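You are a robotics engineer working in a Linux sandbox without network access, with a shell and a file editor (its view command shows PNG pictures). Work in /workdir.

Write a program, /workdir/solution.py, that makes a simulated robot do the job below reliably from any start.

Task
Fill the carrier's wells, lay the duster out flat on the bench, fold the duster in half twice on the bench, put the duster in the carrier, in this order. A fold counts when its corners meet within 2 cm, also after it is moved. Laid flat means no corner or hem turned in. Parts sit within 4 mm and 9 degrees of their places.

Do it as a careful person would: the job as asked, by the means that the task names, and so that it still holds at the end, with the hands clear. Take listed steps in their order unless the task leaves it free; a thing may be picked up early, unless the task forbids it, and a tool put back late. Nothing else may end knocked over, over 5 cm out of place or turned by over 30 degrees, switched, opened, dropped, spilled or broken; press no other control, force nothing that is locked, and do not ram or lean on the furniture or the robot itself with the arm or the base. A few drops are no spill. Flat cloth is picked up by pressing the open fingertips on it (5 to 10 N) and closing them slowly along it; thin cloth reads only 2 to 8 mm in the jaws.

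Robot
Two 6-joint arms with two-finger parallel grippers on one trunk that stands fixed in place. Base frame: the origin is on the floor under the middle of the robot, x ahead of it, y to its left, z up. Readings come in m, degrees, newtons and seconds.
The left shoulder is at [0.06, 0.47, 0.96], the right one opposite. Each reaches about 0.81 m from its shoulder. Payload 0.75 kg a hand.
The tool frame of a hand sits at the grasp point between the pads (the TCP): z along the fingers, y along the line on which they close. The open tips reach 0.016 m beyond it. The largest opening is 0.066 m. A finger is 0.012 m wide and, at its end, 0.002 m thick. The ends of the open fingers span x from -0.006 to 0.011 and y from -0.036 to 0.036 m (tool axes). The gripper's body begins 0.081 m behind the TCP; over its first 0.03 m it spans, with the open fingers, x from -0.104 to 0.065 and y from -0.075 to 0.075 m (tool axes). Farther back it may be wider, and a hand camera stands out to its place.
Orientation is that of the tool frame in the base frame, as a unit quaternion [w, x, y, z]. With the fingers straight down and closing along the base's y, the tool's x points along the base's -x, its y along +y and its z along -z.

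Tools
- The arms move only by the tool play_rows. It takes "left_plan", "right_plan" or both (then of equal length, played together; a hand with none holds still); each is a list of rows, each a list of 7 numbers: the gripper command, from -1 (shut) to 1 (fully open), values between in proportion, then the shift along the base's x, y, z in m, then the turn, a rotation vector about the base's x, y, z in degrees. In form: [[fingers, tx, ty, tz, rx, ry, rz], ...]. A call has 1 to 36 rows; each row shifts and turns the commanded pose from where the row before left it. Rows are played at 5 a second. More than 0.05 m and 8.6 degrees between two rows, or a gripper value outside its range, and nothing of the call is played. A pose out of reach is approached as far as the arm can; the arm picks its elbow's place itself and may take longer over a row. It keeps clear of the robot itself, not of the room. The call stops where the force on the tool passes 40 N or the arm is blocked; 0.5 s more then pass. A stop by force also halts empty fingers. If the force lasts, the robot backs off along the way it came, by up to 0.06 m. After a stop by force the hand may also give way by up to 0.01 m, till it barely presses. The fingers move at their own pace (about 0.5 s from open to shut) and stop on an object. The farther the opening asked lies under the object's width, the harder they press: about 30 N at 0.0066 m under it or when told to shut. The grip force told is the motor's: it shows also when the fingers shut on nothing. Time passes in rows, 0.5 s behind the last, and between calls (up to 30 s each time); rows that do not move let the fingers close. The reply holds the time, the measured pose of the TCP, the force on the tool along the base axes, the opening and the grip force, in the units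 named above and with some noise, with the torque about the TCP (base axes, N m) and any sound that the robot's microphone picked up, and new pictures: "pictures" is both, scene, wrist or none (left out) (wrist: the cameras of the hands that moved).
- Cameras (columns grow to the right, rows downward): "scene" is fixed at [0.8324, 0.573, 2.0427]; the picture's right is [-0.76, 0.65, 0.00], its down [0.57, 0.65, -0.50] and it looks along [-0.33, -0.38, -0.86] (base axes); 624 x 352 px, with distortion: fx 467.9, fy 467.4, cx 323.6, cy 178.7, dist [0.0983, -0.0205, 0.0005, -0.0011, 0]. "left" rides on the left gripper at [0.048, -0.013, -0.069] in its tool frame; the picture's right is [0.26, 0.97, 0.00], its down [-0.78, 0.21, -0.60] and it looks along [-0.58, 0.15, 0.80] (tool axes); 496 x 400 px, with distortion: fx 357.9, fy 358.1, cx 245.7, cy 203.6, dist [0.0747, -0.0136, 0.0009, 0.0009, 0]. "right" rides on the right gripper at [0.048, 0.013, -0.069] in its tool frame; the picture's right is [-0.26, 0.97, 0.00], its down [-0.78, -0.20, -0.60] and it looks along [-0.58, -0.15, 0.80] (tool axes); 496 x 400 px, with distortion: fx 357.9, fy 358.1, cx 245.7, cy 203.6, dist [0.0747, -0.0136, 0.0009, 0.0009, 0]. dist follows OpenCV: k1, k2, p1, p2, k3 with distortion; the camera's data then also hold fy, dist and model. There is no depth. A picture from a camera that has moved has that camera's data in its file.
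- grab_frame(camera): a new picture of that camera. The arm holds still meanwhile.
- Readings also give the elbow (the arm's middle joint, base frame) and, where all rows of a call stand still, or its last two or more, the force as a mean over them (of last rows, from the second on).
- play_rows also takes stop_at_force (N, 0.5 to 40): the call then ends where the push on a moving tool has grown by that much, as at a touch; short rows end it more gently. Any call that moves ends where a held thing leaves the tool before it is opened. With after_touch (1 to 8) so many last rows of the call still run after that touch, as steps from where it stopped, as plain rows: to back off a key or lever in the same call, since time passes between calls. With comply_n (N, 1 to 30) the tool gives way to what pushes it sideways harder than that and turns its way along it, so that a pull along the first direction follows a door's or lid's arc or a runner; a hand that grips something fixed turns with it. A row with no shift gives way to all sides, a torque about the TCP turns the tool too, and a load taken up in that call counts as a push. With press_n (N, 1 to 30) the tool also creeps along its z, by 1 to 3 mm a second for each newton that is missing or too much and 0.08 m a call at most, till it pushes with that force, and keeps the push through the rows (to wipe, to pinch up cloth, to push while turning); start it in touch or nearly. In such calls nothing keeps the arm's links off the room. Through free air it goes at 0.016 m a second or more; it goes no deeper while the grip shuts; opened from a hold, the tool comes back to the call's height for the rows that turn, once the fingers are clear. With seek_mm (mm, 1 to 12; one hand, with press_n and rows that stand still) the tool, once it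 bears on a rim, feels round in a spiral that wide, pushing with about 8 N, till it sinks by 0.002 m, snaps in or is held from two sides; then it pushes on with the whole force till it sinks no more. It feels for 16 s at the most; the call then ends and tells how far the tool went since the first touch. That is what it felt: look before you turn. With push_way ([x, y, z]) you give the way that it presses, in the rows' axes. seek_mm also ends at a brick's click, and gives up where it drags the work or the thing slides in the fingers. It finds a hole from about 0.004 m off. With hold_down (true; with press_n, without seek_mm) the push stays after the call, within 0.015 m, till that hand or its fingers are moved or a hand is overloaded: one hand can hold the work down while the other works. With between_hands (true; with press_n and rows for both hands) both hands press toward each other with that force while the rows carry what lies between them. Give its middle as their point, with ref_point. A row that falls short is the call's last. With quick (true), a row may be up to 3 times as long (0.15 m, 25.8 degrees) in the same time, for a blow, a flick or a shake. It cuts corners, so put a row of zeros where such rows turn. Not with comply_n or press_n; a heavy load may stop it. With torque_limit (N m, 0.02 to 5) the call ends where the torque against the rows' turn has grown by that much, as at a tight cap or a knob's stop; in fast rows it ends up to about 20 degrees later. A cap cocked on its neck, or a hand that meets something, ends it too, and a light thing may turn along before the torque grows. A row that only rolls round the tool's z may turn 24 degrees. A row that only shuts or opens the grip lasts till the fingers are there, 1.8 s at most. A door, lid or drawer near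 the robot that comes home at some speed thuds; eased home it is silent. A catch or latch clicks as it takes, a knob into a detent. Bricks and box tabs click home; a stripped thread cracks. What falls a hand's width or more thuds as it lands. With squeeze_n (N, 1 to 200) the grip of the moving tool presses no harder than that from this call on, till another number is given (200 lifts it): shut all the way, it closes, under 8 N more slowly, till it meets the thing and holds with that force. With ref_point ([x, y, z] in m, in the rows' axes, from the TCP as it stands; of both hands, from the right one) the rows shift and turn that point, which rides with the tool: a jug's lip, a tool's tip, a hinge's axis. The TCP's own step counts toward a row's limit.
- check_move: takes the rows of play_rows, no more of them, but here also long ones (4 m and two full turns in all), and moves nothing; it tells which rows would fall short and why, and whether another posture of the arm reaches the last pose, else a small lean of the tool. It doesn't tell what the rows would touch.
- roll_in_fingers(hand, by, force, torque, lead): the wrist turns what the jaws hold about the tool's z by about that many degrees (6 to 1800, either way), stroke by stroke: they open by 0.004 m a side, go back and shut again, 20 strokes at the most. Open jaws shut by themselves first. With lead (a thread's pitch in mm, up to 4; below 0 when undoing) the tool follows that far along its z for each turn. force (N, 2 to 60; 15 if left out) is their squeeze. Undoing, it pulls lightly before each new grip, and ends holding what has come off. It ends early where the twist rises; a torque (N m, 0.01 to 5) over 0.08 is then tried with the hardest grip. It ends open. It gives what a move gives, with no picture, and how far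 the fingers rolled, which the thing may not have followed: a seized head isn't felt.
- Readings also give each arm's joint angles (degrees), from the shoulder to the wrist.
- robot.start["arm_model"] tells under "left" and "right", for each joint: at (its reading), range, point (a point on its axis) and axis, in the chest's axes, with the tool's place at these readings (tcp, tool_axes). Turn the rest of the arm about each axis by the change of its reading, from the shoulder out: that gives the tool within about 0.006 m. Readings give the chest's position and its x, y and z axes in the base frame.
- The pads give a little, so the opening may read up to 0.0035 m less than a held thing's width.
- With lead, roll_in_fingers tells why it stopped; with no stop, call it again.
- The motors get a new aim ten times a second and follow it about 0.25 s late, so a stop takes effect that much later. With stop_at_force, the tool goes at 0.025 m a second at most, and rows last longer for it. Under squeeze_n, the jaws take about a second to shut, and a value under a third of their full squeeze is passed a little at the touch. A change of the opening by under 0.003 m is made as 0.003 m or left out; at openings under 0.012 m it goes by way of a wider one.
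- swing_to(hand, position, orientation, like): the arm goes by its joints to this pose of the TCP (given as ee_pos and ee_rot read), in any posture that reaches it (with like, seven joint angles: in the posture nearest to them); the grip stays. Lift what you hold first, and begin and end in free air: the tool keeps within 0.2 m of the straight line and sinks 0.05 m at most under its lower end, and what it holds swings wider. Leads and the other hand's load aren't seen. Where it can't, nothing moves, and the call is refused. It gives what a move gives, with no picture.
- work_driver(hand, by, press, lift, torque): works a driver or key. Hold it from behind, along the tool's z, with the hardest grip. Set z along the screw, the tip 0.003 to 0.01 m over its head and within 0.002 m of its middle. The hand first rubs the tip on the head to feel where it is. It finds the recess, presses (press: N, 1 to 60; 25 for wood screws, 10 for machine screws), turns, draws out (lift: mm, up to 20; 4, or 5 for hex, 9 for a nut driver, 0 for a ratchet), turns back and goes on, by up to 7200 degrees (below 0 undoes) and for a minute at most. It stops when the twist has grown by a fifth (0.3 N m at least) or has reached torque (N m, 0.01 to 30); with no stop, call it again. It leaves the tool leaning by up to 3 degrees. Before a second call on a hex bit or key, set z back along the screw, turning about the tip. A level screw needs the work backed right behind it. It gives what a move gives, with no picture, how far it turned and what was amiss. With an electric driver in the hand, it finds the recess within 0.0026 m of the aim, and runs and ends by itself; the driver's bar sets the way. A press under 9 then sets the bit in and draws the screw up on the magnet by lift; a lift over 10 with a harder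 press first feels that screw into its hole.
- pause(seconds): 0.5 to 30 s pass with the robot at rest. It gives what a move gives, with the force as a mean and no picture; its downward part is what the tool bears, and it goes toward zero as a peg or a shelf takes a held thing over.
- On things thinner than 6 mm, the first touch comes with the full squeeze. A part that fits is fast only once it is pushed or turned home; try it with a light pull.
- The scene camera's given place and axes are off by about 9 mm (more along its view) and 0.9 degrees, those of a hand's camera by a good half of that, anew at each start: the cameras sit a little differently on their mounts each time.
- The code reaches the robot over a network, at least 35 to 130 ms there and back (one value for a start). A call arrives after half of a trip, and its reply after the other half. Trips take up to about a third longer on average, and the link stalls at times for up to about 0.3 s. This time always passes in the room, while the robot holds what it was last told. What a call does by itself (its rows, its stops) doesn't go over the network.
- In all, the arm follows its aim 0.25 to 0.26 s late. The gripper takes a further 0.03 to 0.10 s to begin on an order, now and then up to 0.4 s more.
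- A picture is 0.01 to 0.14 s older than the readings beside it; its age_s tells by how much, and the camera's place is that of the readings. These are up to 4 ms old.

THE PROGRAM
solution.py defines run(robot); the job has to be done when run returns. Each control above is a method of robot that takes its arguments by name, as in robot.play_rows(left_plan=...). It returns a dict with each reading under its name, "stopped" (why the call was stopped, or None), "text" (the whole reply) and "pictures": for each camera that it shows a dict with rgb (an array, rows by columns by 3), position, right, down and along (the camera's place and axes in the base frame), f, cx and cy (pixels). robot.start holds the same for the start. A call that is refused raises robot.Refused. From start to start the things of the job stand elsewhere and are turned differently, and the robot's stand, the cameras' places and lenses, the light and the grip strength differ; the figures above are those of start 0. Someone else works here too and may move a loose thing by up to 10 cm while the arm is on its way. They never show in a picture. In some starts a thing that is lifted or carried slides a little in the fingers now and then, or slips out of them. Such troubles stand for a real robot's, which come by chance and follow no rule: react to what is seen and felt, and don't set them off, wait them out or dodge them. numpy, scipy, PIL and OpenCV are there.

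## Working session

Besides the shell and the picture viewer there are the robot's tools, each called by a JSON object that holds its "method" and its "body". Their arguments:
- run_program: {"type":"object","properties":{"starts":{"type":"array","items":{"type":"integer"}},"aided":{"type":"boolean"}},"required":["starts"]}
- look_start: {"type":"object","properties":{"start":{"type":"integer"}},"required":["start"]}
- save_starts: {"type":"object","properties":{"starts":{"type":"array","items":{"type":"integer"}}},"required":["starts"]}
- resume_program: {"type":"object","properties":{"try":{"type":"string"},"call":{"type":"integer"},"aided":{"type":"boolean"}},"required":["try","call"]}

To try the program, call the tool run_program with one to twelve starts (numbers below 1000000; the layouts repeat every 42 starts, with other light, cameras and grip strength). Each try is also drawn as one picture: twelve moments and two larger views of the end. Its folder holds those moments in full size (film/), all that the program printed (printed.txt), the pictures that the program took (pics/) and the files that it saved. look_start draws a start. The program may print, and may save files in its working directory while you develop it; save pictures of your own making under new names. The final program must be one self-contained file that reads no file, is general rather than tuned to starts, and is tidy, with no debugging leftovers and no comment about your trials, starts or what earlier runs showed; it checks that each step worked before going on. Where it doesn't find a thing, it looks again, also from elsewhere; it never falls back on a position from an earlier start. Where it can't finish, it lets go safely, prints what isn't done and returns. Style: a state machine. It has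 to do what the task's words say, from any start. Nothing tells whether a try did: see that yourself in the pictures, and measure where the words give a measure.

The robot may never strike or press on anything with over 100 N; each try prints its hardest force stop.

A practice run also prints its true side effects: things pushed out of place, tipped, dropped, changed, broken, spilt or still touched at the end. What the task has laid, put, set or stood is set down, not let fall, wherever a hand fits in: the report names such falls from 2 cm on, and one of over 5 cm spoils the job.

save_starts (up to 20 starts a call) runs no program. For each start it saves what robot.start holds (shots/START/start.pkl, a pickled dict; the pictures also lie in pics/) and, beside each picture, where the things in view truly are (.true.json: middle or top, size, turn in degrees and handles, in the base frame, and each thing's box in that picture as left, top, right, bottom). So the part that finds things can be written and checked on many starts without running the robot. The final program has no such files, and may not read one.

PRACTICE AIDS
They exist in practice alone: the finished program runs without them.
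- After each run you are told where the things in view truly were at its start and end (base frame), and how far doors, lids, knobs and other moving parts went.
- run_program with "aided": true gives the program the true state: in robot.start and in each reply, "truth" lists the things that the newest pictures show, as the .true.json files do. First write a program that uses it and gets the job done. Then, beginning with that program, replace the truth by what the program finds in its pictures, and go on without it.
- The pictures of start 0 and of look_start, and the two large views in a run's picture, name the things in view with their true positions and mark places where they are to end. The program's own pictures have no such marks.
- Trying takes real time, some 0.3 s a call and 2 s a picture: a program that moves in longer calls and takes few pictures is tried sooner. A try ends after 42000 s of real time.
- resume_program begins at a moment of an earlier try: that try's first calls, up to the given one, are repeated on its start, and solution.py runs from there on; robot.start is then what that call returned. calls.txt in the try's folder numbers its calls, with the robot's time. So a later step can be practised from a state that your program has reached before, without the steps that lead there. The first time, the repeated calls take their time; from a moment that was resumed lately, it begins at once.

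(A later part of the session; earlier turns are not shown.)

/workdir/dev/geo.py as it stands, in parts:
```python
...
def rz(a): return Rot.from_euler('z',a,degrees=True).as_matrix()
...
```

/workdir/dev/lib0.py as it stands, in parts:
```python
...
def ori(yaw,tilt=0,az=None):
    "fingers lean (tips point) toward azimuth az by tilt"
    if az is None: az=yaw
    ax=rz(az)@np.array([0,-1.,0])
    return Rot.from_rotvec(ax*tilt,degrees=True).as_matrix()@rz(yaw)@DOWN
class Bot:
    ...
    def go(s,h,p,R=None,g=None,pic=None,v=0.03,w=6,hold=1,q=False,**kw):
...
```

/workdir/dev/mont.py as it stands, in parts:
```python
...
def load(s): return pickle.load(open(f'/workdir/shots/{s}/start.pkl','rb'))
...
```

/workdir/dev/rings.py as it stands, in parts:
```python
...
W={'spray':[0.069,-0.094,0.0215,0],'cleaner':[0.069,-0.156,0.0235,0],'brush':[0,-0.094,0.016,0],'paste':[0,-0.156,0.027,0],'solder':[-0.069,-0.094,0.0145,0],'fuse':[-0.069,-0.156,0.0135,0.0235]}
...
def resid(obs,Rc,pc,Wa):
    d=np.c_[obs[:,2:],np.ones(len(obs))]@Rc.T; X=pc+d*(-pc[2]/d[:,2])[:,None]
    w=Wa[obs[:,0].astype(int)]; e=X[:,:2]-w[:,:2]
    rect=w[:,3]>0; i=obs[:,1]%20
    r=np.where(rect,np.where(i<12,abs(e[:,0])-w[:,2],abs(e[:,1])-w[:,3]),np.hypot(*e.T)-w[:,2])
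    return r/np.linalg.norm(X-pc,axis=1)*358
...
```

```bash
cd /workdir/dev; sed -i "s/^W={.*/W={'spray':[0.069,-0.0938,0.02105,0],'cleaner':[0.069,-0.1562,0.02384,0],'brush':[0,-0.0938,0.0172,0],'paste':[0,-0.1562,0.02726,0],'solder':[-0.069,-0.0938,0.0148,0],'fuse':[-0.069,-0.1562,0.01357,0.0234]}/" rings.py
cat > t3.py <<'E'
from rings import *
np.set_printoptions(precision=2,suppress=True,linewidth=200)
D=pickle.load(open('cal.pkl','rb'))
Wa=np.array(list(W.values()))
def rv(v): return Rot.from_rotvec(v).as_matrix()
def q2R(q): return Rot.from_quat([q[1],q[2],q[3],q[0]]).as_matrix()
def fk(m,q,chest):
    R=np.eye(3); t=np.zeros(3); A=[];P=[]
    for i in (0,1,3,4,5,6):
        a=R@np.array(m['axis'][i]); a/=np.linalg.norm(a); p=R@np.array(m['point'][i])+t
        A.append(a);P.append(p+chest)
        Q=rv(a*np.radians(q[i]-m['at'][i])); R=Q@R; t=Q@(t-p)+p
    return np.array(A),np.array(P),R@np.array(m['tcp'])+t+chest,R@np.array(m['tool_axes']).T
out={}
for s,(am,T,L) in D.items():
    rows=[]
    for r,cam,t in L:
        f=lambda x:resid(t[2],rv(x[:3])@t[0],t[1]+x[3:],Wa)
        ls=least_squares(f,np.zeros(6),loss='cauchy',f_scale=0.3); x=ls.x
        Rc=rv(x[:3])@t[0]; pc=t[1]+x[3:]
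        A,P,tcp,Rt=fk(am['right'],r['right_joint angles'],np.array(r['chest position']))
        Re=q2R(r['right_ee_rot']); pe=np.array(r['right_ee_pos'])
        rows.append(dict(Rc=Rc,pc=pc,A=A,P=P,Re=Re,pe=pe,Rr=cam.R,pr=cam.p,q=np.array(r['right_joint angles'])[[0,1,3,4,5,6]],J=ls.jac,F=np.array(r['right_mean force'])))
        if len(rows)<3: print('fk err',(tcp-pe)*1e3,Rot.from_matrix(Rt@Re.T).as_rotvec(degrees=True),'cam in tool',Re.T@(cam.p-pe)*1e3,Rot.from_matrix(Re.T@cam.R).as_rotvec(degrees=True))
    out[s]=(T,rows)
    ya=T['carrier']['yaw']+90; o=np.array(T['carrier']['top'])+rz(ya)@[0,-0.065,0.026]
    if s in(1,2):
      for w in rows[:14]:
        Rt=rz(ya)@w['Rc']; pt=o+rz(ya)@w['pc']
        dR=Rt@w['Rr'].T
        tcp=pt+dR@(w['pe']-w['pr'])
        print(w['q'],'rot',Rot.from_matrix(dR).as_rotvec(degrees=True),'tool',w['Re'].T@Rot.from_matrix(dR).as_rotvec(degrees=True),'tcp',(tcp-w['pe'])*1e3)
pickle.dump(out,open('cal2.pkl','wb'))
E
python3 t3.py
```

```text
fk err [ 0.1  -0.06 -0.13] [ 0.04  0.03 -0.04] cam in tool [ 47.55  12.28 -71.  ] [-25.69 -33.38 100.84]
fk err [ 0.33 -0.34 -0.08] [-0.02 -0.02 -0.  ] cam in tool [ 47.47  12.25 -70.71] [-25.64 -33.43 100.82]
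[ 28.3 -19.3 133.1  -0.6  66.1  35.3] rot [-4.21  1.73 -1.04] tool [4.39 1.23 1.  ] tcp [  0.91 -26.71  -1.05]
[ 24.2  -9.  128.8   3.7  63.7  42.7] rot [-3.93  2.29 -0.47] tool [4.43 0.78 0.84] tcp [ -1.91 -25.45   0.52]
[ 42.8 -14.6 125.8  -1.6  72.9  66.7] rot [-4.56  0.66 -1.12] tool [ 4.45 -1.12  1.22] tcp [  3.05 -29.97   1.1 ]
[  4.2  16.   99.4  -3.   92.6 -53.9] rot [-5.24  2.67 -0.72] tool [-0.14  5.2   2.83] tcp [  0.08 -15.33   8.81]
[ 24.9  -2.6 120.1  -4.8  77.8   9.3] rot [-4.76  0.94 -0.97] tool [3.93 2.46 1.72] tcp [  1.02 -25.34   3.65]
[ 31.9   0.5 117.3  -2.1  65.8  72.9] rot [-3.92  1.54 -0.89] tool [ 4.   -1.29  0.92] tcp [ -1.4 -26.7   3.3]
[ 19.3  11.1 108.2  -9.5  85.3 -26.2] rot [-4.97  0.44 -1.05] tool [2.17 3.9  2.47] tcp [  0.54 -21.87   7.52]
[ 15.2   1.6 119.9   6.5  64.1  48.7] rot [-3.01  3.01 -0.16] tool [4.15 0.62 0.73] tcp [ -5.32 -22.95   1.95]
[ 33.7 -16.2 125.8  -0.5  70.5  49.3] rot [-4.28  1.31 -1.14] tool [4.48 0.12 1.12] tcp [  0.45 -28.02  -0.78]
[ 32.6 -31.2 135.6   0.1  72.7  33.1] rot [-4.39  1.53 -1.42] tool [4.47 1.45 1.27] tcp [  2.58 -27.61  -2.59]
[ 19.   11.7 104.1   8.5  80.8  61.8] rot [-3.96  2.89 -0.17] tool [ 4.62 -0.63  1.53] tcp [ -4.58 -24.02   5.49]
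[ 25.7   5.8 119.7   1.8  57.7  74.4] rot [-3.48  2.45 -0.41] tool [ 4.1  -1.04  0.61] tcp [ -3.32 -24.38   2.74]
[ -1.8 -25.9 134.6   1.3  72.1 -42.4] rot [-3.26  3.26 -1.37] tool [0.4  4.56 1.48] tcp [ -1.65 -16.49  -0.68]
[ 35.4  -4.8 129.7 -12.3  50.8  86.3] rot [-3.6   1.15 -1.11] tool [ 3.54 -1.69  0.39] tcp [  1.43 -26.72   2.2 ]
fk err [ 0.07 -0.18  0.17] [-0.   -0.05 -0.12] cam in tool [ 47.66  12.21 -71.05] [-25.72 -33.35 100.87]
fk err [-0.28  0.05  0.07] [-0.03  0.09  0.01] cam in tool [ 47.6   12.14 -70.71] [-25.6  -33.39 100.73]
[ 24.4 -21.8 135.   -1.2  67.4  31.7] rot [-2.04 -2.08  5.16] tool [ 1.77 -2.42 -5.11] tcp [-6.47 -7.57  3.25]
[ 20.7  -9.9 130.    3.1  64.7  39.5] rot [-1.6  -2.1   5.46] tool [ 1.27 -2.62 -5.32] tcp [-5.64 -7.33  3.78]
[ 40.1 -16.7 128.   -1.7  74.3  64. ] rot [-1.4  -2.5   5.17] tool [ 0.37 -3.35 -4.85] tcp [-2.97 -6.52  3.23]
[  2.1  14.9 101.2  -4.9  91.3 -56. ] rot [-1.74 -0.    4.56] tool [ 2.22  2.89 -3.25] tcp [-11.3  -13.15  11.25]
[ 22.4  -4.4 122.5  -6.6  77.5   7.4] rot [-1.28 -1.32  5.08] tool [ 2.84 -1.53 -4.34] tcp [-9.16 -9.4   4.16]
[ -6.3 -14.5 141.6   6.8  47.7 -57.1] rot [-2.81 -0.45  5.47] tool [ 1.55  1.6  -5.75] tcp [-14.5  -11.54   4.03]
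[ 28.9  -1.  119.5  -2.4  66.2  70.3] rot [-1.52 -2.19  5.53] tool [-0.31 -3.13 -5.27] tcp [-2.66 -6.16  5.05]
[ 17.1   9.4 110.8 -11.4  83.9 -27.6] rot [-1.29 -0.8   4.73] tool [ 3.39  0.6  -3.58] tcp [-11.49 -11.56   7.76]
[ 12.2   1.  121.1   6.   64.9  45.9] rot [-1.42 -2.06  5.55] tool [ 0.72 -2.64 -5.43] tcp [-5.2  -7.56  5.11]
[ 30.6 -17.5 127.   -0.8  71.6  46.5] rot [-1.76 -2.48  5.05] tool [ 1.03 -2.98 -4.99] tcp [-5.75 -7.39  3.8 ]
[ 28.7 -33.1 136.9  -0.5  74.4  29.5] rot [-2.09 -2.27  4.7 ] tool [ 1.91 -2.26 -4.78] tcp [-6.41 -8.52  3.2 ]
[ 16.5  11.1 105.7   7.8  81.2  59.4] rot [-0.76 -2.09  5.03] tool [ 0.33 -3.02 -4.58] tcp [-3.72 -8.69  3.99]
[ 22.7   5.1 121.2   1.8  58.3  71.9] rot [-1.33 -2.08  5.76] tool [-0.47 -2.75 -5.61] tcp [-1.92 -6.5   5.44]
[ -6.2 -26.5 135.2  -0.1  72.  -46.2] rot [-2.83 -0.25  4.65] tool [ 2.36  1.66 -4.62] tcp [-14.4  -12.2    5.02]
fk err [ 0.49 -0.23 -0.06] [-0.03 -0.07 -0.01] cam in tool [ 47.75  12.25 -70.71] [-25.67 -33.3  100.84]
fk err [ 0.61  0.15 -0.02] [ 0.01 -0.12  0.05] cam in tool [ 47.7   12.3  -70.39] [-25.66 -33.29 100.86]
fk err [-0.13  0.22  0.19] [ 0.01 -0.04  0.06] cam in tool [ 47.59  12.07 -70.6 ] [-25.71 -33.48 100.74]
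fk err [-0.01  0.12 -0.56] [-0.05  0.01 -0.03] cam in tool [ 47.51  12.35 -70.6 ] [-25.74 -33.46 100.82]
```

```bash
cd /workdir/dev; cat > t4.py <<'E'
from geo import *
from scipy.optimize import least_squares
np.set_printoptions(precision=2,suppress=True,linewidth=200)
D=pickle.load(open('cal2.pkl','rb'))
def rv(v): return Rot.from_rotvec(v).as_matrix()
def grav(w):
    "gravity torque proxies at each joint (N m)"
    A,P=w['A'],w['P']; hand=P[4]+0.45*(w['pe']-P[4])
    ms=[(0.8,1,(P[1]+P[2])/2+0.25*(P[2]-P[1])),(0.75,2,P[2]+0.6*(P[4]-P[2])),(0.75,5,hand)]
    return np.array([sum(m*A[j]@np.cross(c-P[j],[0,0,-9.81]) for m,l,c in ms if l>=j) for j in range(6)])
def pred(w,dq,mount):
    R=w['Rr']@rv(mount[:3]); p=w['pr']+w['Re']@mount[3:]
    for j in range(5,-1,-1):
        Q=rv(w['A'][j]*dq[j]); R=Q@R; p=Q@(p-w['P'][j])+w['P'][j]
    return R,p
def run(mode):
    S=list(D)
    def f(x,ret=False):
        g=x[:14]; out=[]; E=[]
        for s,y in zip(S,x[14:].reshape(len(S),-1)):
            T,rows=D[s]; ya=T['carrier']['yaw']+90; o=np.array(T['carrier']['top'])+rz(ya)@[0,-0.065,0.026]
            Rk=rz(ya+np.degrees(y[14])); o=o+[y[12],y[13],g[1]]
            for i,w in enumerate(rows):
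                t=w.setdefault('g',grav(w))
                dq=y[:6].copy()
                if 'g' in mode: dq+=g[2:8]*t
                if 'b' in mode and i>0: dq+=g[8:14]*np.tanh((w['q']-rows[i-1]['q'])/1)
                R,p=pred(w,dq,y[6:12])
                Rc=Rk.T@R; pc=Rk.T@(p-o)/(1+g[0])
                e=np.r_[Rot.from_matrix(Rc@w['Rc'].T).as_rotvec(),pc-w['pc']]
                E.append(e)
                if 'L' not in w:
                    H=w['J'].T@w['J']/0.15**2; C=np.linalg.inv(H)+np.diag([0.002]*3+[0.0005]*3)**2; w['L']=np.linalg.cholesky(np.linalg.inv(C)).T
                out.append(w['L']@e)
            out.append(y/np.array([.06]*6+[.006]*3+[.004]*3+[.0005,.0005,.005]))
        out.append(g/np.array([.05,.01]+[.05]*12))
        return np.array(E) if ret else np.concatenate(out)
    r=least_squares(f,np.zeros(14+15*len(S)),loss='soft_l1',x_scale=0.01,max_nfev=8); x=r.x; E=f(x,True)
    print(mode,'cost',r.cost,'scale',round(x[0],4),'z',round(0.77+x[1],4),'grav deg/Nm',np.degrees(x[2:8]),'bl',np.degrees(x[8:14]))
    print(' rms',np.degrees(E[:,:3].std(0)),E[:,3:].std(0)*1e3)
    for y in x[14:].reshape(len(S),-1): print('  dq',np.degrees(y[:6]),'mount',np.degrees(y[6:9]),y[9:12]*1e3,'car',y[12:14]*1e3,np.degrees(y[14]).round(2))
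if __name__=='__main__':
  for m in ('','g','gb'): run(m)
  print(np.array([w['g'] for w in D[1][1]])[:5])
E
time python3 t4.py
```

```text
 cost 2723.3874079681273 scale 0.0002 z 0.7675 grav deg/Nm [ 0. -0. -0.  0. -0.  0.] bl [-0.  0.  0.  0.  0.  0.]
 rms [1.08 0.69 0.9 ] [1.68 2.1  2.02]
  dq [-0.41  0.34  0.66 -0.58  0.8   0.3 ] mount [ 0.22 -0.63 -0.09] [-3.78 -3.54 -2.5 ] car [-1.74 11.73] 0.11
  dq [ 0.48 -0.32 -0.03 -1.31 -0.11 -0.65] mount [-0.44  0.05 -0.78] [ 5.12  3.64 -0.28] car [ 8.52 12.86] -0.65
  dq [-0.03 -0.55 -0.25 -0.66 -0.53 -0.25] mount [-0.2   0.08 -0.26] [-6.47  2.6   9.91] car [ 7.78 11.9 ] -0.18
  dq [ 0.52 -0.54 -0.2  -0.98 -0.47 -0.65] mount [-0.32  0.39 -0.53] [-6.76  5.19  8.71] car [ 9.61 12.09] -0.58
g cost 3331.5025252639866 scale -0.0024 z 0.7701 grav deg/Nm [-0.   -0.14  0.11  0.04 -0.03  0.  ] bl [ 0.  0.  0. -0.  0.  0.]
 rms [1.2  0.81 1.2 ] [1.63 1.94 2.08]
  dq [-0.39  0.4   0.52 -0.41  0.65  0.25] mount [ 0.22 -0.5  -0.06] [-3.71 -3.7  -3.11] car [-2.74 11.42] 0.09
  dq [ 0.37 -0.22 -0.06 -0.99 -0.09 -0.47] mount [-0.39 -0.02 -0.61] [ 3.18  5.09 -1.17] car [7.4  8.39] -0.47
  dq [ 0.   -0.25 -0.24 -0.57 -0.47 -0.23] mount [-0.2   0.04 -0.27] [-7.9   2.77  8.05] car [ 5.95 11.21] -0.21
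  dq [ 0.38 -0.27 -0.15 -0.79 -0.36 -0.48] mount [-0.28  0.28 -0.4 ] [-6.26  4.27  6.87] car [ 7.14 10.03] -0.44
gb cost 3388.0000144244345 scale -0.0028 z 0.7704 grav deg/Nm [-0.   -0.15  0.12  0.04 -0.03  0.  ] bl [-0.08  0.05 -0.06  0.01 -0.08 -0.13]
 rms [1.21 0.83 1.23] [2.1  1.53 2.11]
  dq [-0.39  0.4   0.5  -0.38  0.63  0.24] mount [ 0.24 -0.49 -0.05] [-3.32 -3.63 -3.21] car [-3.01 11.34] 0.09
  dq [ 0.34 -0.21 -0.04 -0.96 -0.07 -0.45] mount [-0.37 -0.01 -0.58] [ 3.48  4.44 -1.27] car [7.16 9.31] -0.46
  dq [ 0.01 -0.22 -0.26 -0.56 -0.45 -0.23] mount [-0.19  0.04 -0.26] [-6.99  1.33  7.86] car [ 3.41 10.45] -0.23
  dq [ 0.36 -0.26 -0.14 -0.77 -0.34 -0.46] mount [-0.27  0.26 -0.39] [-5.71  4.14  6.63] car [6.69 9.83] -0.43
[[ 0.    2.35  3.23  0.01  0.   -0.  ]
 [ 0.    3.27  3.02 -0.03 -0.04  0.  ]
 [ 0.    2.88  3.25  0.02 -0.05 -0.  ]
 [ 0.    5.76  2.88  0.03 -0.31  0.  ]
 [ 0.    3.9   2.96  0.05 -0.18 -0.  ]]
real	1m38.695s
user	1m40.931s
sys	0m0.048s
```

```bash
cd /workdir/dev; cat > t4.py <<'E'
from geo import *
from scipy.optimize import least_squares
np.set_printoptions(precision=2,suppress=True,linewidth=200)
D=pickle.load(open('cal2.pkl','rb'))
def rv(v): return Rot.from_rotvec(v).as_matrix()
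def grav(w):
    "gravity torque proxies at each joint (N m)"
    A,P=w['A'],w['P']; hand=P[4]+0.45*(w['pe']-P[4])
    ms=[(0.8,1,(P[1]+P[2])/2+0.25*(P[2]-P[1])),(0.75,2,P[2]+0.6*(P[4]-P[2])),(0.75,5,hand)]
    return np.array([sum(m*A[j]@np.cross(c-P[j],[0,0,-9.81]) for m,l,c in ms if l>=j) for j in range(6)])
B={}
for s,(T,rows) in D.items():
    for i,w in enumerate(rows):
        w['g']=grav(w); w['dir']=np.tanh((w['q']-rows[i-1]['q'])/1)*(i>0)
        H=w['J'].T@w['J']/0.15**2; C=np.linalg.inv(H)+np.diag([0.002]*3+[0.0005]*3)**2; w['L']=np.linalg.cholesky(np.linalg.inv(C)).T
    B[s]={k:np.array([w[k] for w in rows]) for k in rows[0] if k!='J'}
mv=lambda R,v:np.einsum('nij,nj->ni',R,v)
def pred(w,dq,mount):
    R=w['Rr']@rv(mount[:3]); p=w['pr']+w['Re']@mount[3:]
    for j in range(5,-1,-1):
        Q=rv(w['A'][:,j]*dq[:,j,None]); R=Q@R; p=mv(Q,p-w['P'][:,j])+w['P'][:,j]
    return R,p
def run(mode):
    S=list(D); NG=20; NS=27
    def f(x,ret=False):
        g=x[:NG]; out=[]; E=[]
        for s,y in zip(S,x[NG:].reshape(len(S),-1)):
            T=D[s][0]; w=B[s]; ya=T['carrier']['yaw']+90; o=np.array(T['carrier']['top'])+rz(ya)@[0,-0.065,0.026]
            Rk=rz(ya+np.degrees(y[14])); o=o+[y[12],y[13],g[1]]
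            if 't' in mode: Rk=rv([y[15],y[16],0])@Rk; o=o+[0,0,y[17]]+[y[18],y[19],0]
            dq=y[:6]+0*w['g']
            if 'g' in mode: dq=dq+g[2:8]*w['g']
            if 'b' in mode: dq=dq+g[8:14]*w['dir']
            if 's' in mode: dq=dq+g[14:20]*np.tanh(w['g']/0.05)
            if 'k' in mode: dq=dq+y[21:27]*np.radians(w['q']-w['q'].mean(0))
            R,p=pred(w,dq,y[6:12])
            Rc=Rk.T@R; pc=(p-o)@Rk/(1+g[0])
            e=np.c_[Rot.from_matrix(Rc@w['Rc'].transpose(0,2,1)).as_rotvec(),pc-w['pc']]
            E.append(e); out.append(mv(w['L'],e).ravel())
            out.append(y/np.array([.06]*6+[.02]*3+[.006]*3+[.0005,.0005,.005]+[.05,.05,.02,.02,.02,1]+[.05]*6))
        out.append(g/np.array([.05,.01]+[.05]*18))
        return np.vstack(E) if ret else np.concatenate(out)
    r=least_squares(f,np.zeros(NG+NS*len(S)),method='lm',max_nfev=1000); x=r.x; E=f(x,True)
    print(mode,'cost',round(r.cost),'scale',round(x[0],4),'z',round(0.77+x[1],4),'grav deg/Nm',np.degrees(x[2:8]),'bl',np.degrees(x[8:14]),'s',np.degrees(x[14:20]))
    print(' rms',np.degrees(E[:,:3].std(0)),E[:,3:].std(0)*1e3)
    for y in x[NG:].reshape(len(S),-1): print('  dq',np.degrees(y[:6]),'mount',np.degrees(y[6:9]),y[9:12]*1e3,'car',y[12:14]*1e3,np.degrees(y[14]).round(2),*(('t',np.degrees(y[15:17]),y[17:20]*1e3) if 't' in mode else ()),*((y[21:27],) if 'k' in mode else ()))
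    return E
if __name__=='__main__':
  for m in ('','gbs','gbst','gbstk'): run(m)
E
time python3 t4.py
```

```text
 cost 1159 scale -0.0111 z 0.7667 grav deg/Nm [0. 0. 0. 0. 0. 0.] bl [0. 0. 0. 0. 0. 0.] s [0. 0. 0. 0. 0. 0.]
 rms [0.21 0.22 0.16] [1.17 0.94 1.05]
  dq [-0.82 -1.    0.7  -2.71  3.45  2.95] mount [ 0.22 -0.6  -0.  ] [-4.83 -2.48  7.01] car [-3.34 -0.91] -2.03
  dq [ 0.29 -1.23  1.2  -3.26 -0.92 -2.6 ] mount [ 0.08  0.68 -0.23] [2.52 4.53 1.14] car [4.23 2.42] -0.27
  dq [-1.03 -1.42  1.45 -1.09 -1.73  0.11] mount [ 0.17  0.22 -0.11] [-6.67  2.2  10.  ] car [4.34 2.26] -1.43
  dq [ 0.3  -1.49  1.46 -2.02 -1.55 -1.36] mount [ 0.19  0.28 -0.25] [-7.46  3.86  9.3 ] car [5.11 4.54] -0.06
gbs cost 1034 scale -0.0081 z 0.7668 grav deg/Nm [ 0.    0.06 -0.    1.4   0.68  0.3 ] bl [ 0.04 -0.05 -0.06 -0.01 -0.   -0.1 ] s [ 0.   -1.29  0.89 -0.06  0.05  6.01]
 rms [0.19 0.21 0.12] [1.15 0.95 0.98]
  dq [-0.89 -0.15 -0.24 -2.73  3.76  2.97] mount [ 0.26 -0.56 -0.02] [-4.28 -2.46  7.48] car [-3.77 -1.14] -2.08
  dq [ 0.21 -0.37  0.28 -3.28 -0.61 -2.62] mount [ 0.11  0.7  -0.22] [3.11 4.69 1.51] car [3.83 2.24] -0.32
  dq [-1.13 -0.62  0.57 -1.1  -1.46  0.04] mount [ 0.18  0.19 -0.07] [-6.12  2.46 10.46] car [3.77 2.09] -1.51
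  dq [ 0.25 -0.7   0.67 -2.07 -1.38 -1.45] mount [ 0.25  0.28 -0.18] [-6.88  3.95  9.22] car [4.57 4.06] -0.05
gbst cost 508 scale 0.0128 z 0.773 grav deg/Nm [ 0.   -0.03 -0.25 -0.58  0.36  0.12] bl [ 0.02 -0.02 -0.02 -0.02  0.02 -0.1 ] s [ 0.   -1.11  0.42 -0.09  0.01  2.41]
 rms [0.17 0.19 0.11] [0.88 0.84 0.57]
  dq [ 1.15 -0.68  0.39 -2.57  4.38  2.85] mount [ 0.07 -0.5   0.06] [-1.67 -1.58  1.3 ] car [-0.    0.01] -0.03 t [ 0.43 -0.7 ] [ 3.38 -6.47 15.95]
  dq [ 0.88 -0.13 -0.14 -2.9   0.41 -2.56] mount [ 0.01  0.74 -0.09] [ 3.86  6.49 -2.78] car [0.01 0.01] -0.01 t [ 0.52 -0.47] [ 2.15 11.31 13.56]
  dq [ 0.58 -0.63  0.19 -1.19 -0.53  0.27] mount [-0.04  0.13 -0.08] [-5.19  3.73  5.18] car [0.01 0.01] -0.02 t [-0.08 -1.06] [ 4.55 10.62 16.19]
  dq [ 0.79 -0.15  0.16 -1.91 -0.53 -0.99] mount [ 0.13  0.29 -0.22] [-5.76  6.4   4.43] car [0.01 0.01] -0.01 t [ 0.4  -0.46] [ 1.96 11.13 16.27]
gbstk cost 436 scale 0.0091 z 0.7728 grav deg/Nm [ 0.   -0.47 -0.11 -1.52  0.53  0.1 ] bl [-0.   -0.01 -0.01 -0.02  0.03 -0.01] s [ 0.    0.16  0.35 -0.08 -0.    1.97]
 rms [0.16 0.18 0.06] [0.86 0.84 0.56]
  dq [ 1.15 -0.26  0.41 -2.57  4.15  2.83] mount [ 0.16 -0.51  0.06] [-1.59 -1.41  0.55] car [-0.01  0.01] -0.03 t [ 0.36 -0.36] [ 2.13 -9.14 15.13] [-0.    0.04 -0.01 -0.01 -0.01 -0.  ]
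  dq [ 0.87  0.14 -0.16 -2.91  0.21 -2.57] mount [ 0.06  0.73 -0.08] [ 3.94  6.64 -3.75] car [0.01 0.01] -0.02 t [ 0.49 -0.31] [ 2.34  9.38 12.87] [-0.    0.04 -0.01 -0.01 -0.   -0.  ]
  dq [ 0.56 -0.12  0.13 -1.18 -0.61  0.25] mount [-0.02  0.14 -0.07] [-5.15  3.78  4.73] car [0.01 0.01] -0.02 t [-0.05 -0.98] [ 5.43  8.79 15.8 ] [-0.    0.04 -0.01 -0.01 -0.   -0.  ]
  dq [ 0.81  0.47  0.12 -1.87 -0.66 -1.01] mount [ 0.17  0.3  -0.22] [-5.75  6.54  3.73] car [0.01 0.01] -0.01 t [ 0.29 -0.24] [ 1.39  8.89 15.08] [-0.    0.04 -0.01 -0.01 -0.   -0.  ]
real	0m4.697s
user	0m4.557s
sys	0m0.175s
```

```bash
cd /workdir/dev; python3 - <<'E'
s=open('t4.py').read()
s=s.replace("NG=20","NG=22").replace("o=o+[y[12],y[13],g[1]]","o=o+[y[12],y[13],g[1]]+rz(ya)@[g[20],g[21],0]").replace("[.05,.01]+[.05]*18","[.05,.01]+[.05]*20")
s=s.replace("'z',round(0.77+x[1],4),","'z',round(0.77+x[1],4),'off',x[20:22]*1e3,")
s=s.replace("E.append(e);","cc=np.array([0,-0.125,0]); E.append(np.c_[e,np.einsum('nji,nj->ni',Rc,cc-pc)-np.einsum('nji,nj->ni',w['Rc'],cc-w['pc'])]);")
s=s.replace("('','gbs','gbst','gbstk')","('','g','gb','gbk')")
open('t4.py','w').write(s)
E
time python3 t4.py
```

```text
 cost 882 scale 0.0094 z 0.7688 off [ 3.78 11.99] grav deg/Nm [0. 0. 0. 0. 0. 0.] bl [0. 0. 0. 0. 0. 0.] s [0. 0. 0. 0. 0. 0.]
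 rms [0.2  0.22 0.17] [0.97 0.84 0.87 0.54 0.5  0.68]
  dq [ 0.12 -0.72 -0.36 -2.66  4.2   3.14] mount [ 0.23 -0.59 -0.03] [-3.32 -1.2   3.67] car [-5.85 -2.98] -1.3
  dq [ 1.27 -0.91  0.11 -3.22 -0.17 -2.52] mount [ 0.1   0.64 -0.18] [ 4.02  5.96 -2.21] car [1.56 0.6 ] 0.52
  dq [ 0.17 -1.16  0.67 -1.09 -1.23  0.17] mount [ 0.2   0.18 -0.09] [-4.83  3.32  5.67] car [2.24 1.04] -0.33
  dq [ 0.91 -1.1   0.48 -1.97 -0.97 -1.1 ] mount [ 0.2   0.3  -0.31] [-5.61  5.5   5.16] car [1.95 1.61] 0.31
g cost 859 scale 0.0113 z 0.769 off [ 4.38 12.77] grav deg/Nm [ 0.   -0.02 -0.1  -0.47  0.37  0.6 ] bl [0. 0. 0. 0. 0. 0.] s [0. 0. 0. 0. 0. 0.]
 rms [0.19 0.21 0.17] [0.96 0.86 0.85 0.51 0.49 0.67]
  dq [ 0.15 -0.61 -0.19 -2.65  4.34  3.17] mount [ 0.24 -0.6  -0.03] [-3.22 -0.98  3.49] car [-5.92 -3.02] -1.32
  dq [ 1.3  -0.8   0.27 -3.22 -0.02 -2.49] mount [ 0.11  0.63 -0.18] [ 4.12  6.15 -2.37] car [1.49 0.57] 0.52
  dq [ 0.24 -1.    0.79 -1.09 -1.09  0.1 ] mount [ 0.21  0.15 -0.07] [-4.76  3.4   5.47] car [2.3  1.02] -0.24
  dq [ 0.93 -0.94  0.61 -1.97 -0.85 -1.03] mount [ 0.22  0.28 -0.31] [-5.51  5.79  4.91] car [2.04 1.71] 0.26
gb cost 786 scale 0.0127 z 0.7695 off [ 4.17 12.71] grav deg/Nm [ 0.   -0.   -0.17 -0.18  0.68  0.45] bl [ 0.03 -0.03 -0.02 -0.    0.02 -0.11] s [0. 0. 0. 0. 0. 0.]
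 rms [0.17 0.2  0.13] [0.96 0.84 0.85 0.47 0.5  0.66]
  dq [ 0.12 -0.79 -0.01 -2.65  4.49  3.19] mount [ 0.25 -0.59 -0.04] [-3.   -0.94  3.38] car [-5.93 -3.02] -1.33
  dq [ 1.27 -0.98  0.44 -3.22  0.13 -2.5 ] mount [ 0.12  0.64 -0.19] [ 4.36  6.25 -2.5 ] car [1.48 0.57] 0.5
  dq [ 0.21 -1.19  0.94 -1.11 -0.92  0.13] mount [ 0.22  0.18 -0.09] [-4.56  3.41  5.53] car [2.33 1.04] -0.24
  dq [ 0.92 -1.13  0.82 -1.99 -0.75 -1.06] mount [ 0.24  0.28 -0.28] [-5.3   5.89  4.62] car [2.02 1.69] 0.26
gbk cost 635 scale 0.0079 z 0.7715 off [ 2.45 12.56] grav deg/Nm [ 0.   -0.43 -0.05 -1.5   0.29  0.35] bl [ 0.   -0.02 -0.02 -0.01  0.03 -0.01] s [0. 0. 0. 0. 0. 0.]
 rms [0.17 0.2  0.08] [0.93 0.85 0.79 0.46 0.43 0.59]
  dq [ 0.29  1.   -0.37 -2.62  4.22  3.15] mount [ 0.19 -0.63 -0.05] [-3.25 -0.86  1.38] car [-4.14 -2.  ] -1.15 [-0.01  0.03 -0.   -0.   -0.   -0.01]
  dq [ 1.36  0.34  0.44 -3.24 -0.06 -2.48] mount [ 0.13  0.65 -0.18] [ 4.33  6.47 -3.99] car [1.31 0.44] 0.58 [-0.    0.03 -0.01 -0.01 -0.01 -0.  ]
  dq [ 0.2   0.23  1.01 -1.14 -0.9   0.12] mount [ 0.24  0.17 -0.07] [-4.67  3.53  5.33] car [1.43 0.69] -0.25 [ 0.    0.04 -0.01 -0.02 -0.01 -0.  ]
  dq [ 1.04  0.37  0.85 -1.99 -0.8  -1.03] mount [ 0.25  0.31 -0.27] [-5.4   6.14  3.81] car [1.34 1.04] 0.34 [ 0.    0.04 -0.01 -0.02 -0.01 -0.  ]
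real	0m6.927s
user	0m7.058s
sys	0m0.056s
```

```bash
cd /workdir/dev; cat > t5.py <<'E'
from t4 import *
def run(mode):
    S=list(D); NG=22; NS=30
    def f(x,ret=False):
        g=x[:NG]; out=[]; E=[]
        for s,y in zip(S,x[NG:].reshape(len(S),-1)):
            T=D[s][0]; w=B[s]; ya=T['carrier']['yaw']+90; o=np.array(T['carrier']['top'])+rz(ya)@[0,-0.065,0.026]
            Rk=rz(ya+np.degrees(y[14])); o=o+[y[12],y[13],g[1]]+rz(ya)@[g[20],g[21],0]
            dq=y[:6]+0*w['g']
            if 'g' in mode: dq=dq+g[2:8]*w['g']
            if 'b' in mode: dq=dq+g[8:14]*w['dir']
            if 'k' in mode: dq=dq+g[14:20]*np.radians(w['q']-[0,0,110,0,70,0])
            R,p=pred(w,dq,y[6:12])
            if 'p' in mode:
                for j in range(6): p=p+np.cross(w['A'][:,j],w['pe']-w['P'][:,j])*y[15+j]
            if 't' in mode: p=p+y[21:24]
            if 'r' in mode:
                Q=rv(y[24:27]); R=Q@R; p=(p-w['pe'])@Q.T+w['pe']
            Rc=Rk.T@R; pc=(p-o)@Rk/(1+g[0])
            e=np.c_[Rot.from_matrix(Rc@w['Rc'].transpose(0,2,1)).as_rotvec(),pc-w['pc']]
            cc=np.array([0,-0.125,0]); E.append(np.c_[e,np.einsum('nji,nj->ni',Rc,cc-pc)-np.einsum('nji,nj->ni',w['Rc'],cc-w['pc'])]); out.append(mv(w['L'],e).ravel())
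            out.append(y/np.array([.06]*6+[.02]*3+[.006]*3+[.0005,.0005,.005]+[.06]*6+[.02]*3+[.05]*6))
        out.append(g/np.array([.05,.01]+[.05]*20))
        return np.vstack(E) if ret else np.concatenate(out)
    r=least_squares(f,np.zeros(NG+NS*len(S)),method='lm',max_nfev=1000); x=r.x; E=f(x,True)
    print(mode,'cost',round(r.cost),'scale',round(x[0],4),'z',round(0.77+x[1],4),'off',x[20:22]*1e3,'grav',np.degrees(x[2:8]),'bl',np.degrees(x[8:14]),'k',x[14:20])
    print(' rms',np.degrees(E[:,:3].std(0)),E[:,3:].std(0)*1e3)
    for y in x[NG:].reshape(len(S),-1): print('  dq',np.degrees(y[:6]),'mount',np.degrees(y[6:9]),y[9:12]*1e3,'car',y[12:14]*1e3,np.degrees(y[14]).round(2),*(('p',np.degrees(y[15:21])) if 'p' in mode else ()),*(('t',y[21:24]*1e3) if 't' in mode else ()),*(('r',np.degrees(y[24:27])) if 'r' in mode else ()))
    return E
for m in ('t','p','bt','bp','gbkt','gbkptr'): run(m)
E
time python3 t5.py
```

```text
t cost 674 scale 0.0084 z 0.7693 off [ 3.   12.38] grav [0. 0. 0. 0. 0. 0.] bl [0. 0. 0. 0. 0. 0.] k [0. 0. 0. 0. 0. 0.]
 rms [0.2  0.22 0.16] [0.93 0.82 0.76 0.52 0.42 0.5 ]
  dq [ 1.12 -1.14  0.48 -2.73  3.81  2.9 ] mount [ 0.21 -0.57 -0.02] [-2.09 -1.95  2.59] car [-0.01  0.  ] -0.02 t [13.29 -0.64  0.84]
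  dq [ 0.8  -0.81 -0.05 -3.21 -0.1  -2.49] mount [ 0.1   0.62 -0.16] [ 3.53  6.05 -1.62] car [ 0. -0.] 0.0 t [-4.82  2.46  0.7 ]
  dq [ 0.61 -1.02  0.49 -1.07 -1.2   0.26] mount [ 0.2   0.17 -0.08] [-5.39  3.52  6.37] car [0. 0.] -0.01 t [-3.34 -3.61  1.04]
  dq [ 0.68 -0.97  0.2  -1.96 -0.83 -1.03] mount [ 0.21  0.29 -0.31] [-6.07  5.72  5.48] car [0. 0.] 0.0 t [-5.16 -0.49  0.11]
p cost 797 scale 0.0095 z 0.7689 off [ 3.88 13.22] grav [0. 0. 0. 0. 0. 0.] bl [0. 0. 0. 0. 0. 0.] k [0. 0. 0. 0. 0. 0.]
 rms [0.2  0.22 0.16] [0.94 0.83 0.79 0.56 0.63 0.61]
  dq [-0.46 -0.48  0.27 -2.79  3.36  2.69] mount [ 0.21 -0.59  0.02] [-3.55 -0.76  4.85] car [-4.72 -2.19] -1.39 p [ 0.36 -1.04 -0.18  0.86 -0.29 -0.38]
  dq [ 1.   -1.34  0.8  -3.28 -0.44 -2.7 ] mount [ 0.1   0.66 -0.18] [ 4.02  6.24 -2.05] car [1.4  0.53] 0.49 p [ 0.06  0.54 -0.87  0.67  0.5   0.24]
  dq [ 0.81 -1.11  0.79 -1.05 -1.4   0.34] mount [ 0.2   0.14 -0.04] [-4.78  2.98  5.84] car [1.73 0.68] 0.05 p [-0.6   0.02 -0.26  0.14  0.3   0.08]
  dq [ 1.02  0.23 -0.86 -1.98 -0.97 -1.11] mount [ 0.21  0.29 -0.3 ] [-5.58  5.49  5.21] car [1.53 1.18] 0.42 p [-0.14 -1.17  1.13  0.2   0.21  0.72]
bt cost 601 scale 0.009 z 0.7696 off [ 3.31 12.53] grav [0. 0. 0. 0. 0. 0.] bl [ 0.02 -0.03 -0.01  0.01 -0.02 -0.11] k [0. 0. 0. 0. 0. 0.]
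 rms [0.18 0.22 0.13] [0.92 0.79 0.77 0.45 0.42 0.49]
  dq [ 1.12 -1.14  0.37 -2.72  3.92  2.93] mount [ 0.22 -0.57 -0.04] [-2.14 -1.9   2.51] car [-0.01  0.  ] -0.02 t [13.27 -0.77  0.58]
  dq [ 0.81 -0.81 -0.16 -3.2  -0.01 -2.5 ] mount [ 0.11  0.61 -0.16] [ 3.5   6.12 -1.66] car [ 0. -0.] 0.0 t [-4.83  2.37  0.55]
  dq [ 0.57 -1.02  0.29 -1.09 -1.01  0.26] mount [ 0.22  0.18 -0.11] [-5.49  3.43  6.15] car [0. 0.] -0.01 t [-3.66 -3.24  0.3 ]
  dq [ 0.7  -0.96  0.16 -1.95 -0.82 -1.04] mount [ 0.21  0.27 -0.29] [-6.05  5.88  5.4 ] car [0. 0.] -0.0 t [-4.92 -0.71  0.32]
bp cost 729 scale 0.0099 z 0.769 off [ 4.   13.43] grav [0. 0. 0. 0. 0. 0.] bl [ 0.02 -0.02 -0.01  0.   -0.02 -0.11] k [0. 0. 0. 0. 0. 0.]
 rms [0.18 0.22 0.12] [0.94 0.81 0.8  0.51 0.62 0.61]
  dq [-0.43 -0.42  0.08 -2.78  3.48  2.73] mount [ 0.21 -0.59  0.01] [-3.57 -0.73  4.88] car [-4.71 -2.19] -1.38 p [ 0.35 -1.07 -0.08  0.84 -0.3  -0.22]
  dq [ 1.01 -1.31  0.63 -3.27 -0.31 -2.7 ] mount [ 0.11  0.64 -0.19] [ 4.01  6.3  -2.03] car [1.4  0.52] 0.49 p [ 0.06  0.54 -0.78  0.66  0.46  0.19]
  dq [ 0.74 -1.15  0.5  -1.07 -1.08  0.31] mount [ 0.22  0.15 -0.07] [-4.8   3.02  5.67] car [1.72 0.67] 0.05 p [-0.53  0.14 -0.08  0.18  0.12  0.04]
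  dq [ 1.03  0.16 -0.82 -1.97 -0.96 -1.11] mount [ 0.21  0.26 -0.27] [-5.59  5.63  5.1 ] car [1.53 1.19] 0.4 p [-0.12 -1.09  1.04  0.17  0.25  0.6 ]
gbkt cost 493 scale 0.0096 z 0.7705 off [ 2.1  12.66] grav [ 0.   -0.46 -0.09 -1.91  0.92  0.27] bl [ 0.   -0.02 -0.02 -0.01  0.03 -0.01] k [-0.    0.04 -0.01 -0.02 -0.   -0.  ]
 rms [0.17 0.19 0.07] [0.89 0.82 0.72 0.38 0.4  0.46]
  dq [ 1.15  0.48  0.98 -2.73  4.06  2.97] mount [ 0.24 -0.57 -0.02] [-1.5  -1.47  1.07] car [-0.01  0.  ] -0.02 t [13.45 -0.73 -0.19]
  dq [ 0.82  0.81  0.44 -3.22  0.12 -2.47] mount [ 0.12  0.62 -0.15] [ 4.13  6.53 -3.07] car [ 0. -0.] 0.0 t [-4.64  2.46 -0.13]
  dq [ 0.53  0.69  0.75 -1.09 -0.85  0.17] mount [ 0.23  0.16 -0.08] [-5.03  3.73  4.79] car [0. 0.] -0.01 t [-3.77 -3.18 -0.82]
  dq [ 0.79  0.76  0.62 -1.98 -0.67 -0.84] mount [ 0.24  0.28 -0.27] [-5.58  6.43  3.97] car [0. 0.] -0.0 t [-5.   -0.95 -0.7 ]
gbkptr cost 451 scale 0.0164 z 0.7702 off [ 4.46 14.44] grav [ 0.   -0.38 -0.13 -2.8   0.68  0.18] bl [ 0.   -0.02 -0.01 -0.01  0.03 -0.02] k [-0.    0.04 -0.   -0.02  0.   -0.  ]
 rms [0.17 0.17 0.07] [0.83 0.81 0.68 0.36 0.44 0.47]
  dq [ 0.67  0.13  0.52 -2.94  4.05  2.76] mount [ 0.05 -0.61  0.03] [-0.94 -1.19  1.5 ] car [-0.01  0.  ] -0.05 p [ 0.19  0.17  0.15  0.79 -0.22 -0.  ] t [13.36 -1.31  0.7 ] r [0.01 0.65 0.21]
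  dq [ 0.57 -0.1   0.71 -3.11  0.12 -2.64] mount [ 0.02  0.68 -0.11] [ 4.6   6.92 -3.01] car [ 0. -0.] -0.03 p [ 0.03  0.8  -0.63  0.56 -0.08 -0.25] t [-4.5   1.35  0.5 ] r [-0.27  0.36  0.1 ]
  dq [ 0.6   0.61 -0.38 -1.24 -0.58  0.2 ] mount [-0.01  0.1  -0.09] [-4.51  3.82  4.35] car [0. 0.] -0.0 p [-0.16  0.    0.7   0.19 -0.18  0.17] t [-4.37 -1.72 -1.34] r [ 0.16  0.85 -0.07]
  dq [ 0.81  0.62 -0.13 -2.08 -0.48 -0.93] mount [ 0.11  0.26 -0.24] [-5.07  6.52  3.75] car [0. 0.] -0.01 p [-0.18  0.2   0.25  0.29 -0.01  0.78] t [-5.07 -1.11 -0.46] r [-0.19  0.49 -0.1 ]
real	0m19.182s
user	0m19.280s
sys	0m0.084s
```

```bash
cd /workdir; cat > solution.py <<'E'
import sys; sys.path.insert(0,'/workdir/dev')
from lib0 import *
def run(robot):
    sys.stdout=open('log.txt','w',buffering=1)
    b=Bot(robot); T=b.T()
    c=np.array(T['carrier']['top']); ya=T['carrier']['yaw']+90
    W=c+rz(ya)@[0,-0.175,0.03]
    p=W+[0,0,0.1]; R=ori(0,10)
    b.go('right',p,R)
    for ax in range(3):
        for sg,n in((1,6),(-1,8),(1,2)):
            for k in range(n):
                p=p+np.eye(3)[ax]*0.0015*sg; r=b.go('right',p,q=True,hold=0)
                print(ax,np.round((p-W)*1e3,1),np.round((r['right_ee_pos']-W)*1e3,1),r['right_ft_force'])
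    for k in range(4):
        p=W+[0.02*(-1)**k,0.02*(-1)**(k//2),0.1]
        b.go('right',p)
        rows=[]; last=np.zeros(3)
        for a in (8,-6,5,-4,3,-2,1,0):
            d=np.array([1,0.7,0.7])*a*1e-3; rows+=[[1,*map(float,d-last),0,0,0]]; last=d
        r=robot.play_rows(right_plan=rows); print('dither',np.round((r['right_ee_pos']-p)*1e3,1),r['right_ft_force'])
    b.go('right',[0.3,-0.6,1.0],ori(-10))
    b.log=[]
    b.go('left',[0.33,0.2,1.02])
    b.go('left',[0.33,0.1,1.0],ori(-60,0),pic='wrist')
    sh=np.array([0.06,0.47,0.96])
    for yaw,tilt,d,z in[(-65,10,0.6,1.0),(-65,20,0.65,0.98),(-30,20,0.65,0.98),(-95,20,0.65,0.98),(-65,30,0.68,0.95),(-65,15,0.62,1.08)]:
        u=(W-sh)[:2]; az=np.degrees(np.arctan2(u[1],u[0])); u/=np.linalg.norm(u)
        b.go('left',[*(sh[:2]+u*d),z],ori(yaw,tilt,az),pic='wrist')
    b.go('left',[0.4,0.3,0.9],ori(0,0),pic='wrist')
    pickle.dump((robot.start,b.log),open('log.pkl','wb'))
E
```

```text
(no output)
```

{"method": "run_program", "body": {"starts": [34], "aided": true}}

```text
start 34: the program ran to its end; ended at 74 s after 67 calls; force stops 0; side effects: none; picture: runs/007_start34/film.png
truly, at the start (base frame, m): screen spray middle [0.625, -0.432, 0.796], turned -89.0 degrees; contact cleaner middle [0.622, -0.302, 0.791], turned -89.0 degrees; dusting brush middle [0.619, -0.177, 0.784], turned -89.0 degrees; heat paste middle [0.627, -0.497, 0.767], turned -89.0 degrees; solder dispenser middle [0.623, -0.367, 0.775], turned -89.0 degrees; fuse pack middle [0.62, -0.237, 0.77], turned -89.0 degrees; duster middle [0.515, 0.101, 0.761], its own corners [[0.489, 0.107, 0.741], [0.437, 0.036, 0.761], [0.641, 0.078, 0.741], [0.549, 0.207, 0.742]], 24% lying open; carrier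 top [0.427, -0.288, 0.744], turned -88.0 degrees; house-call carrier middle [0.428, -0.353, 0.757], turned -88.0 degrees; long steel tray middle [0.623, -0.337, 0.746], turned -89.0 degrees
truly, at the end (base frame, m): screen spray middle [0.625, -0.432, 0.796], turned -89.0 degrees; contact cleaner middle [0.622, -0.302, 0.791], turned -89.0 degrees; dusting brush middle [0.619, -0.177, 0.784], turned -89.0 degrees; heat paste middle [0.627, -0.497, 0.767], turned -89.0 degrees; solder dispenser middle [0.623, -0.367, 0.775], turned -89.0 degrees; fuse pack middle [0.62, -0.237, 0.77], turned -89.0 degrees; duster middle [0.515, 0.101, 0.761], its own corners [[0.489, 0.107, 0.741], [0.437, 0.036, 0.761], [0.641, 0.078, 0.741], [0.549, 0.207, 0.742]], 24% lying open; carrier top [0.427, -0.288, 0.744], turned -88.0 degrees; blue plug middle [0.586, 0.517, 0.746], turned -88.0 degrees; blue lead middle [0.455, 0.512, 0.743]; house-call carrier middle [0.428, -0.353, 0.757], turned -88.0 degrees; folded blue t-shirt middle [0.514, -0.755, 0.769], turned -87.0 degrees; blue plug middle [0.324, 0.51, 0.746], turned -88.0 degrees; folded blue t-shirt middle [0.52, -0.762, 0.749], turned -90.0 degrees; white plug middle [0.32, 0.564, 0.746], turned -88.0 degrees
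```

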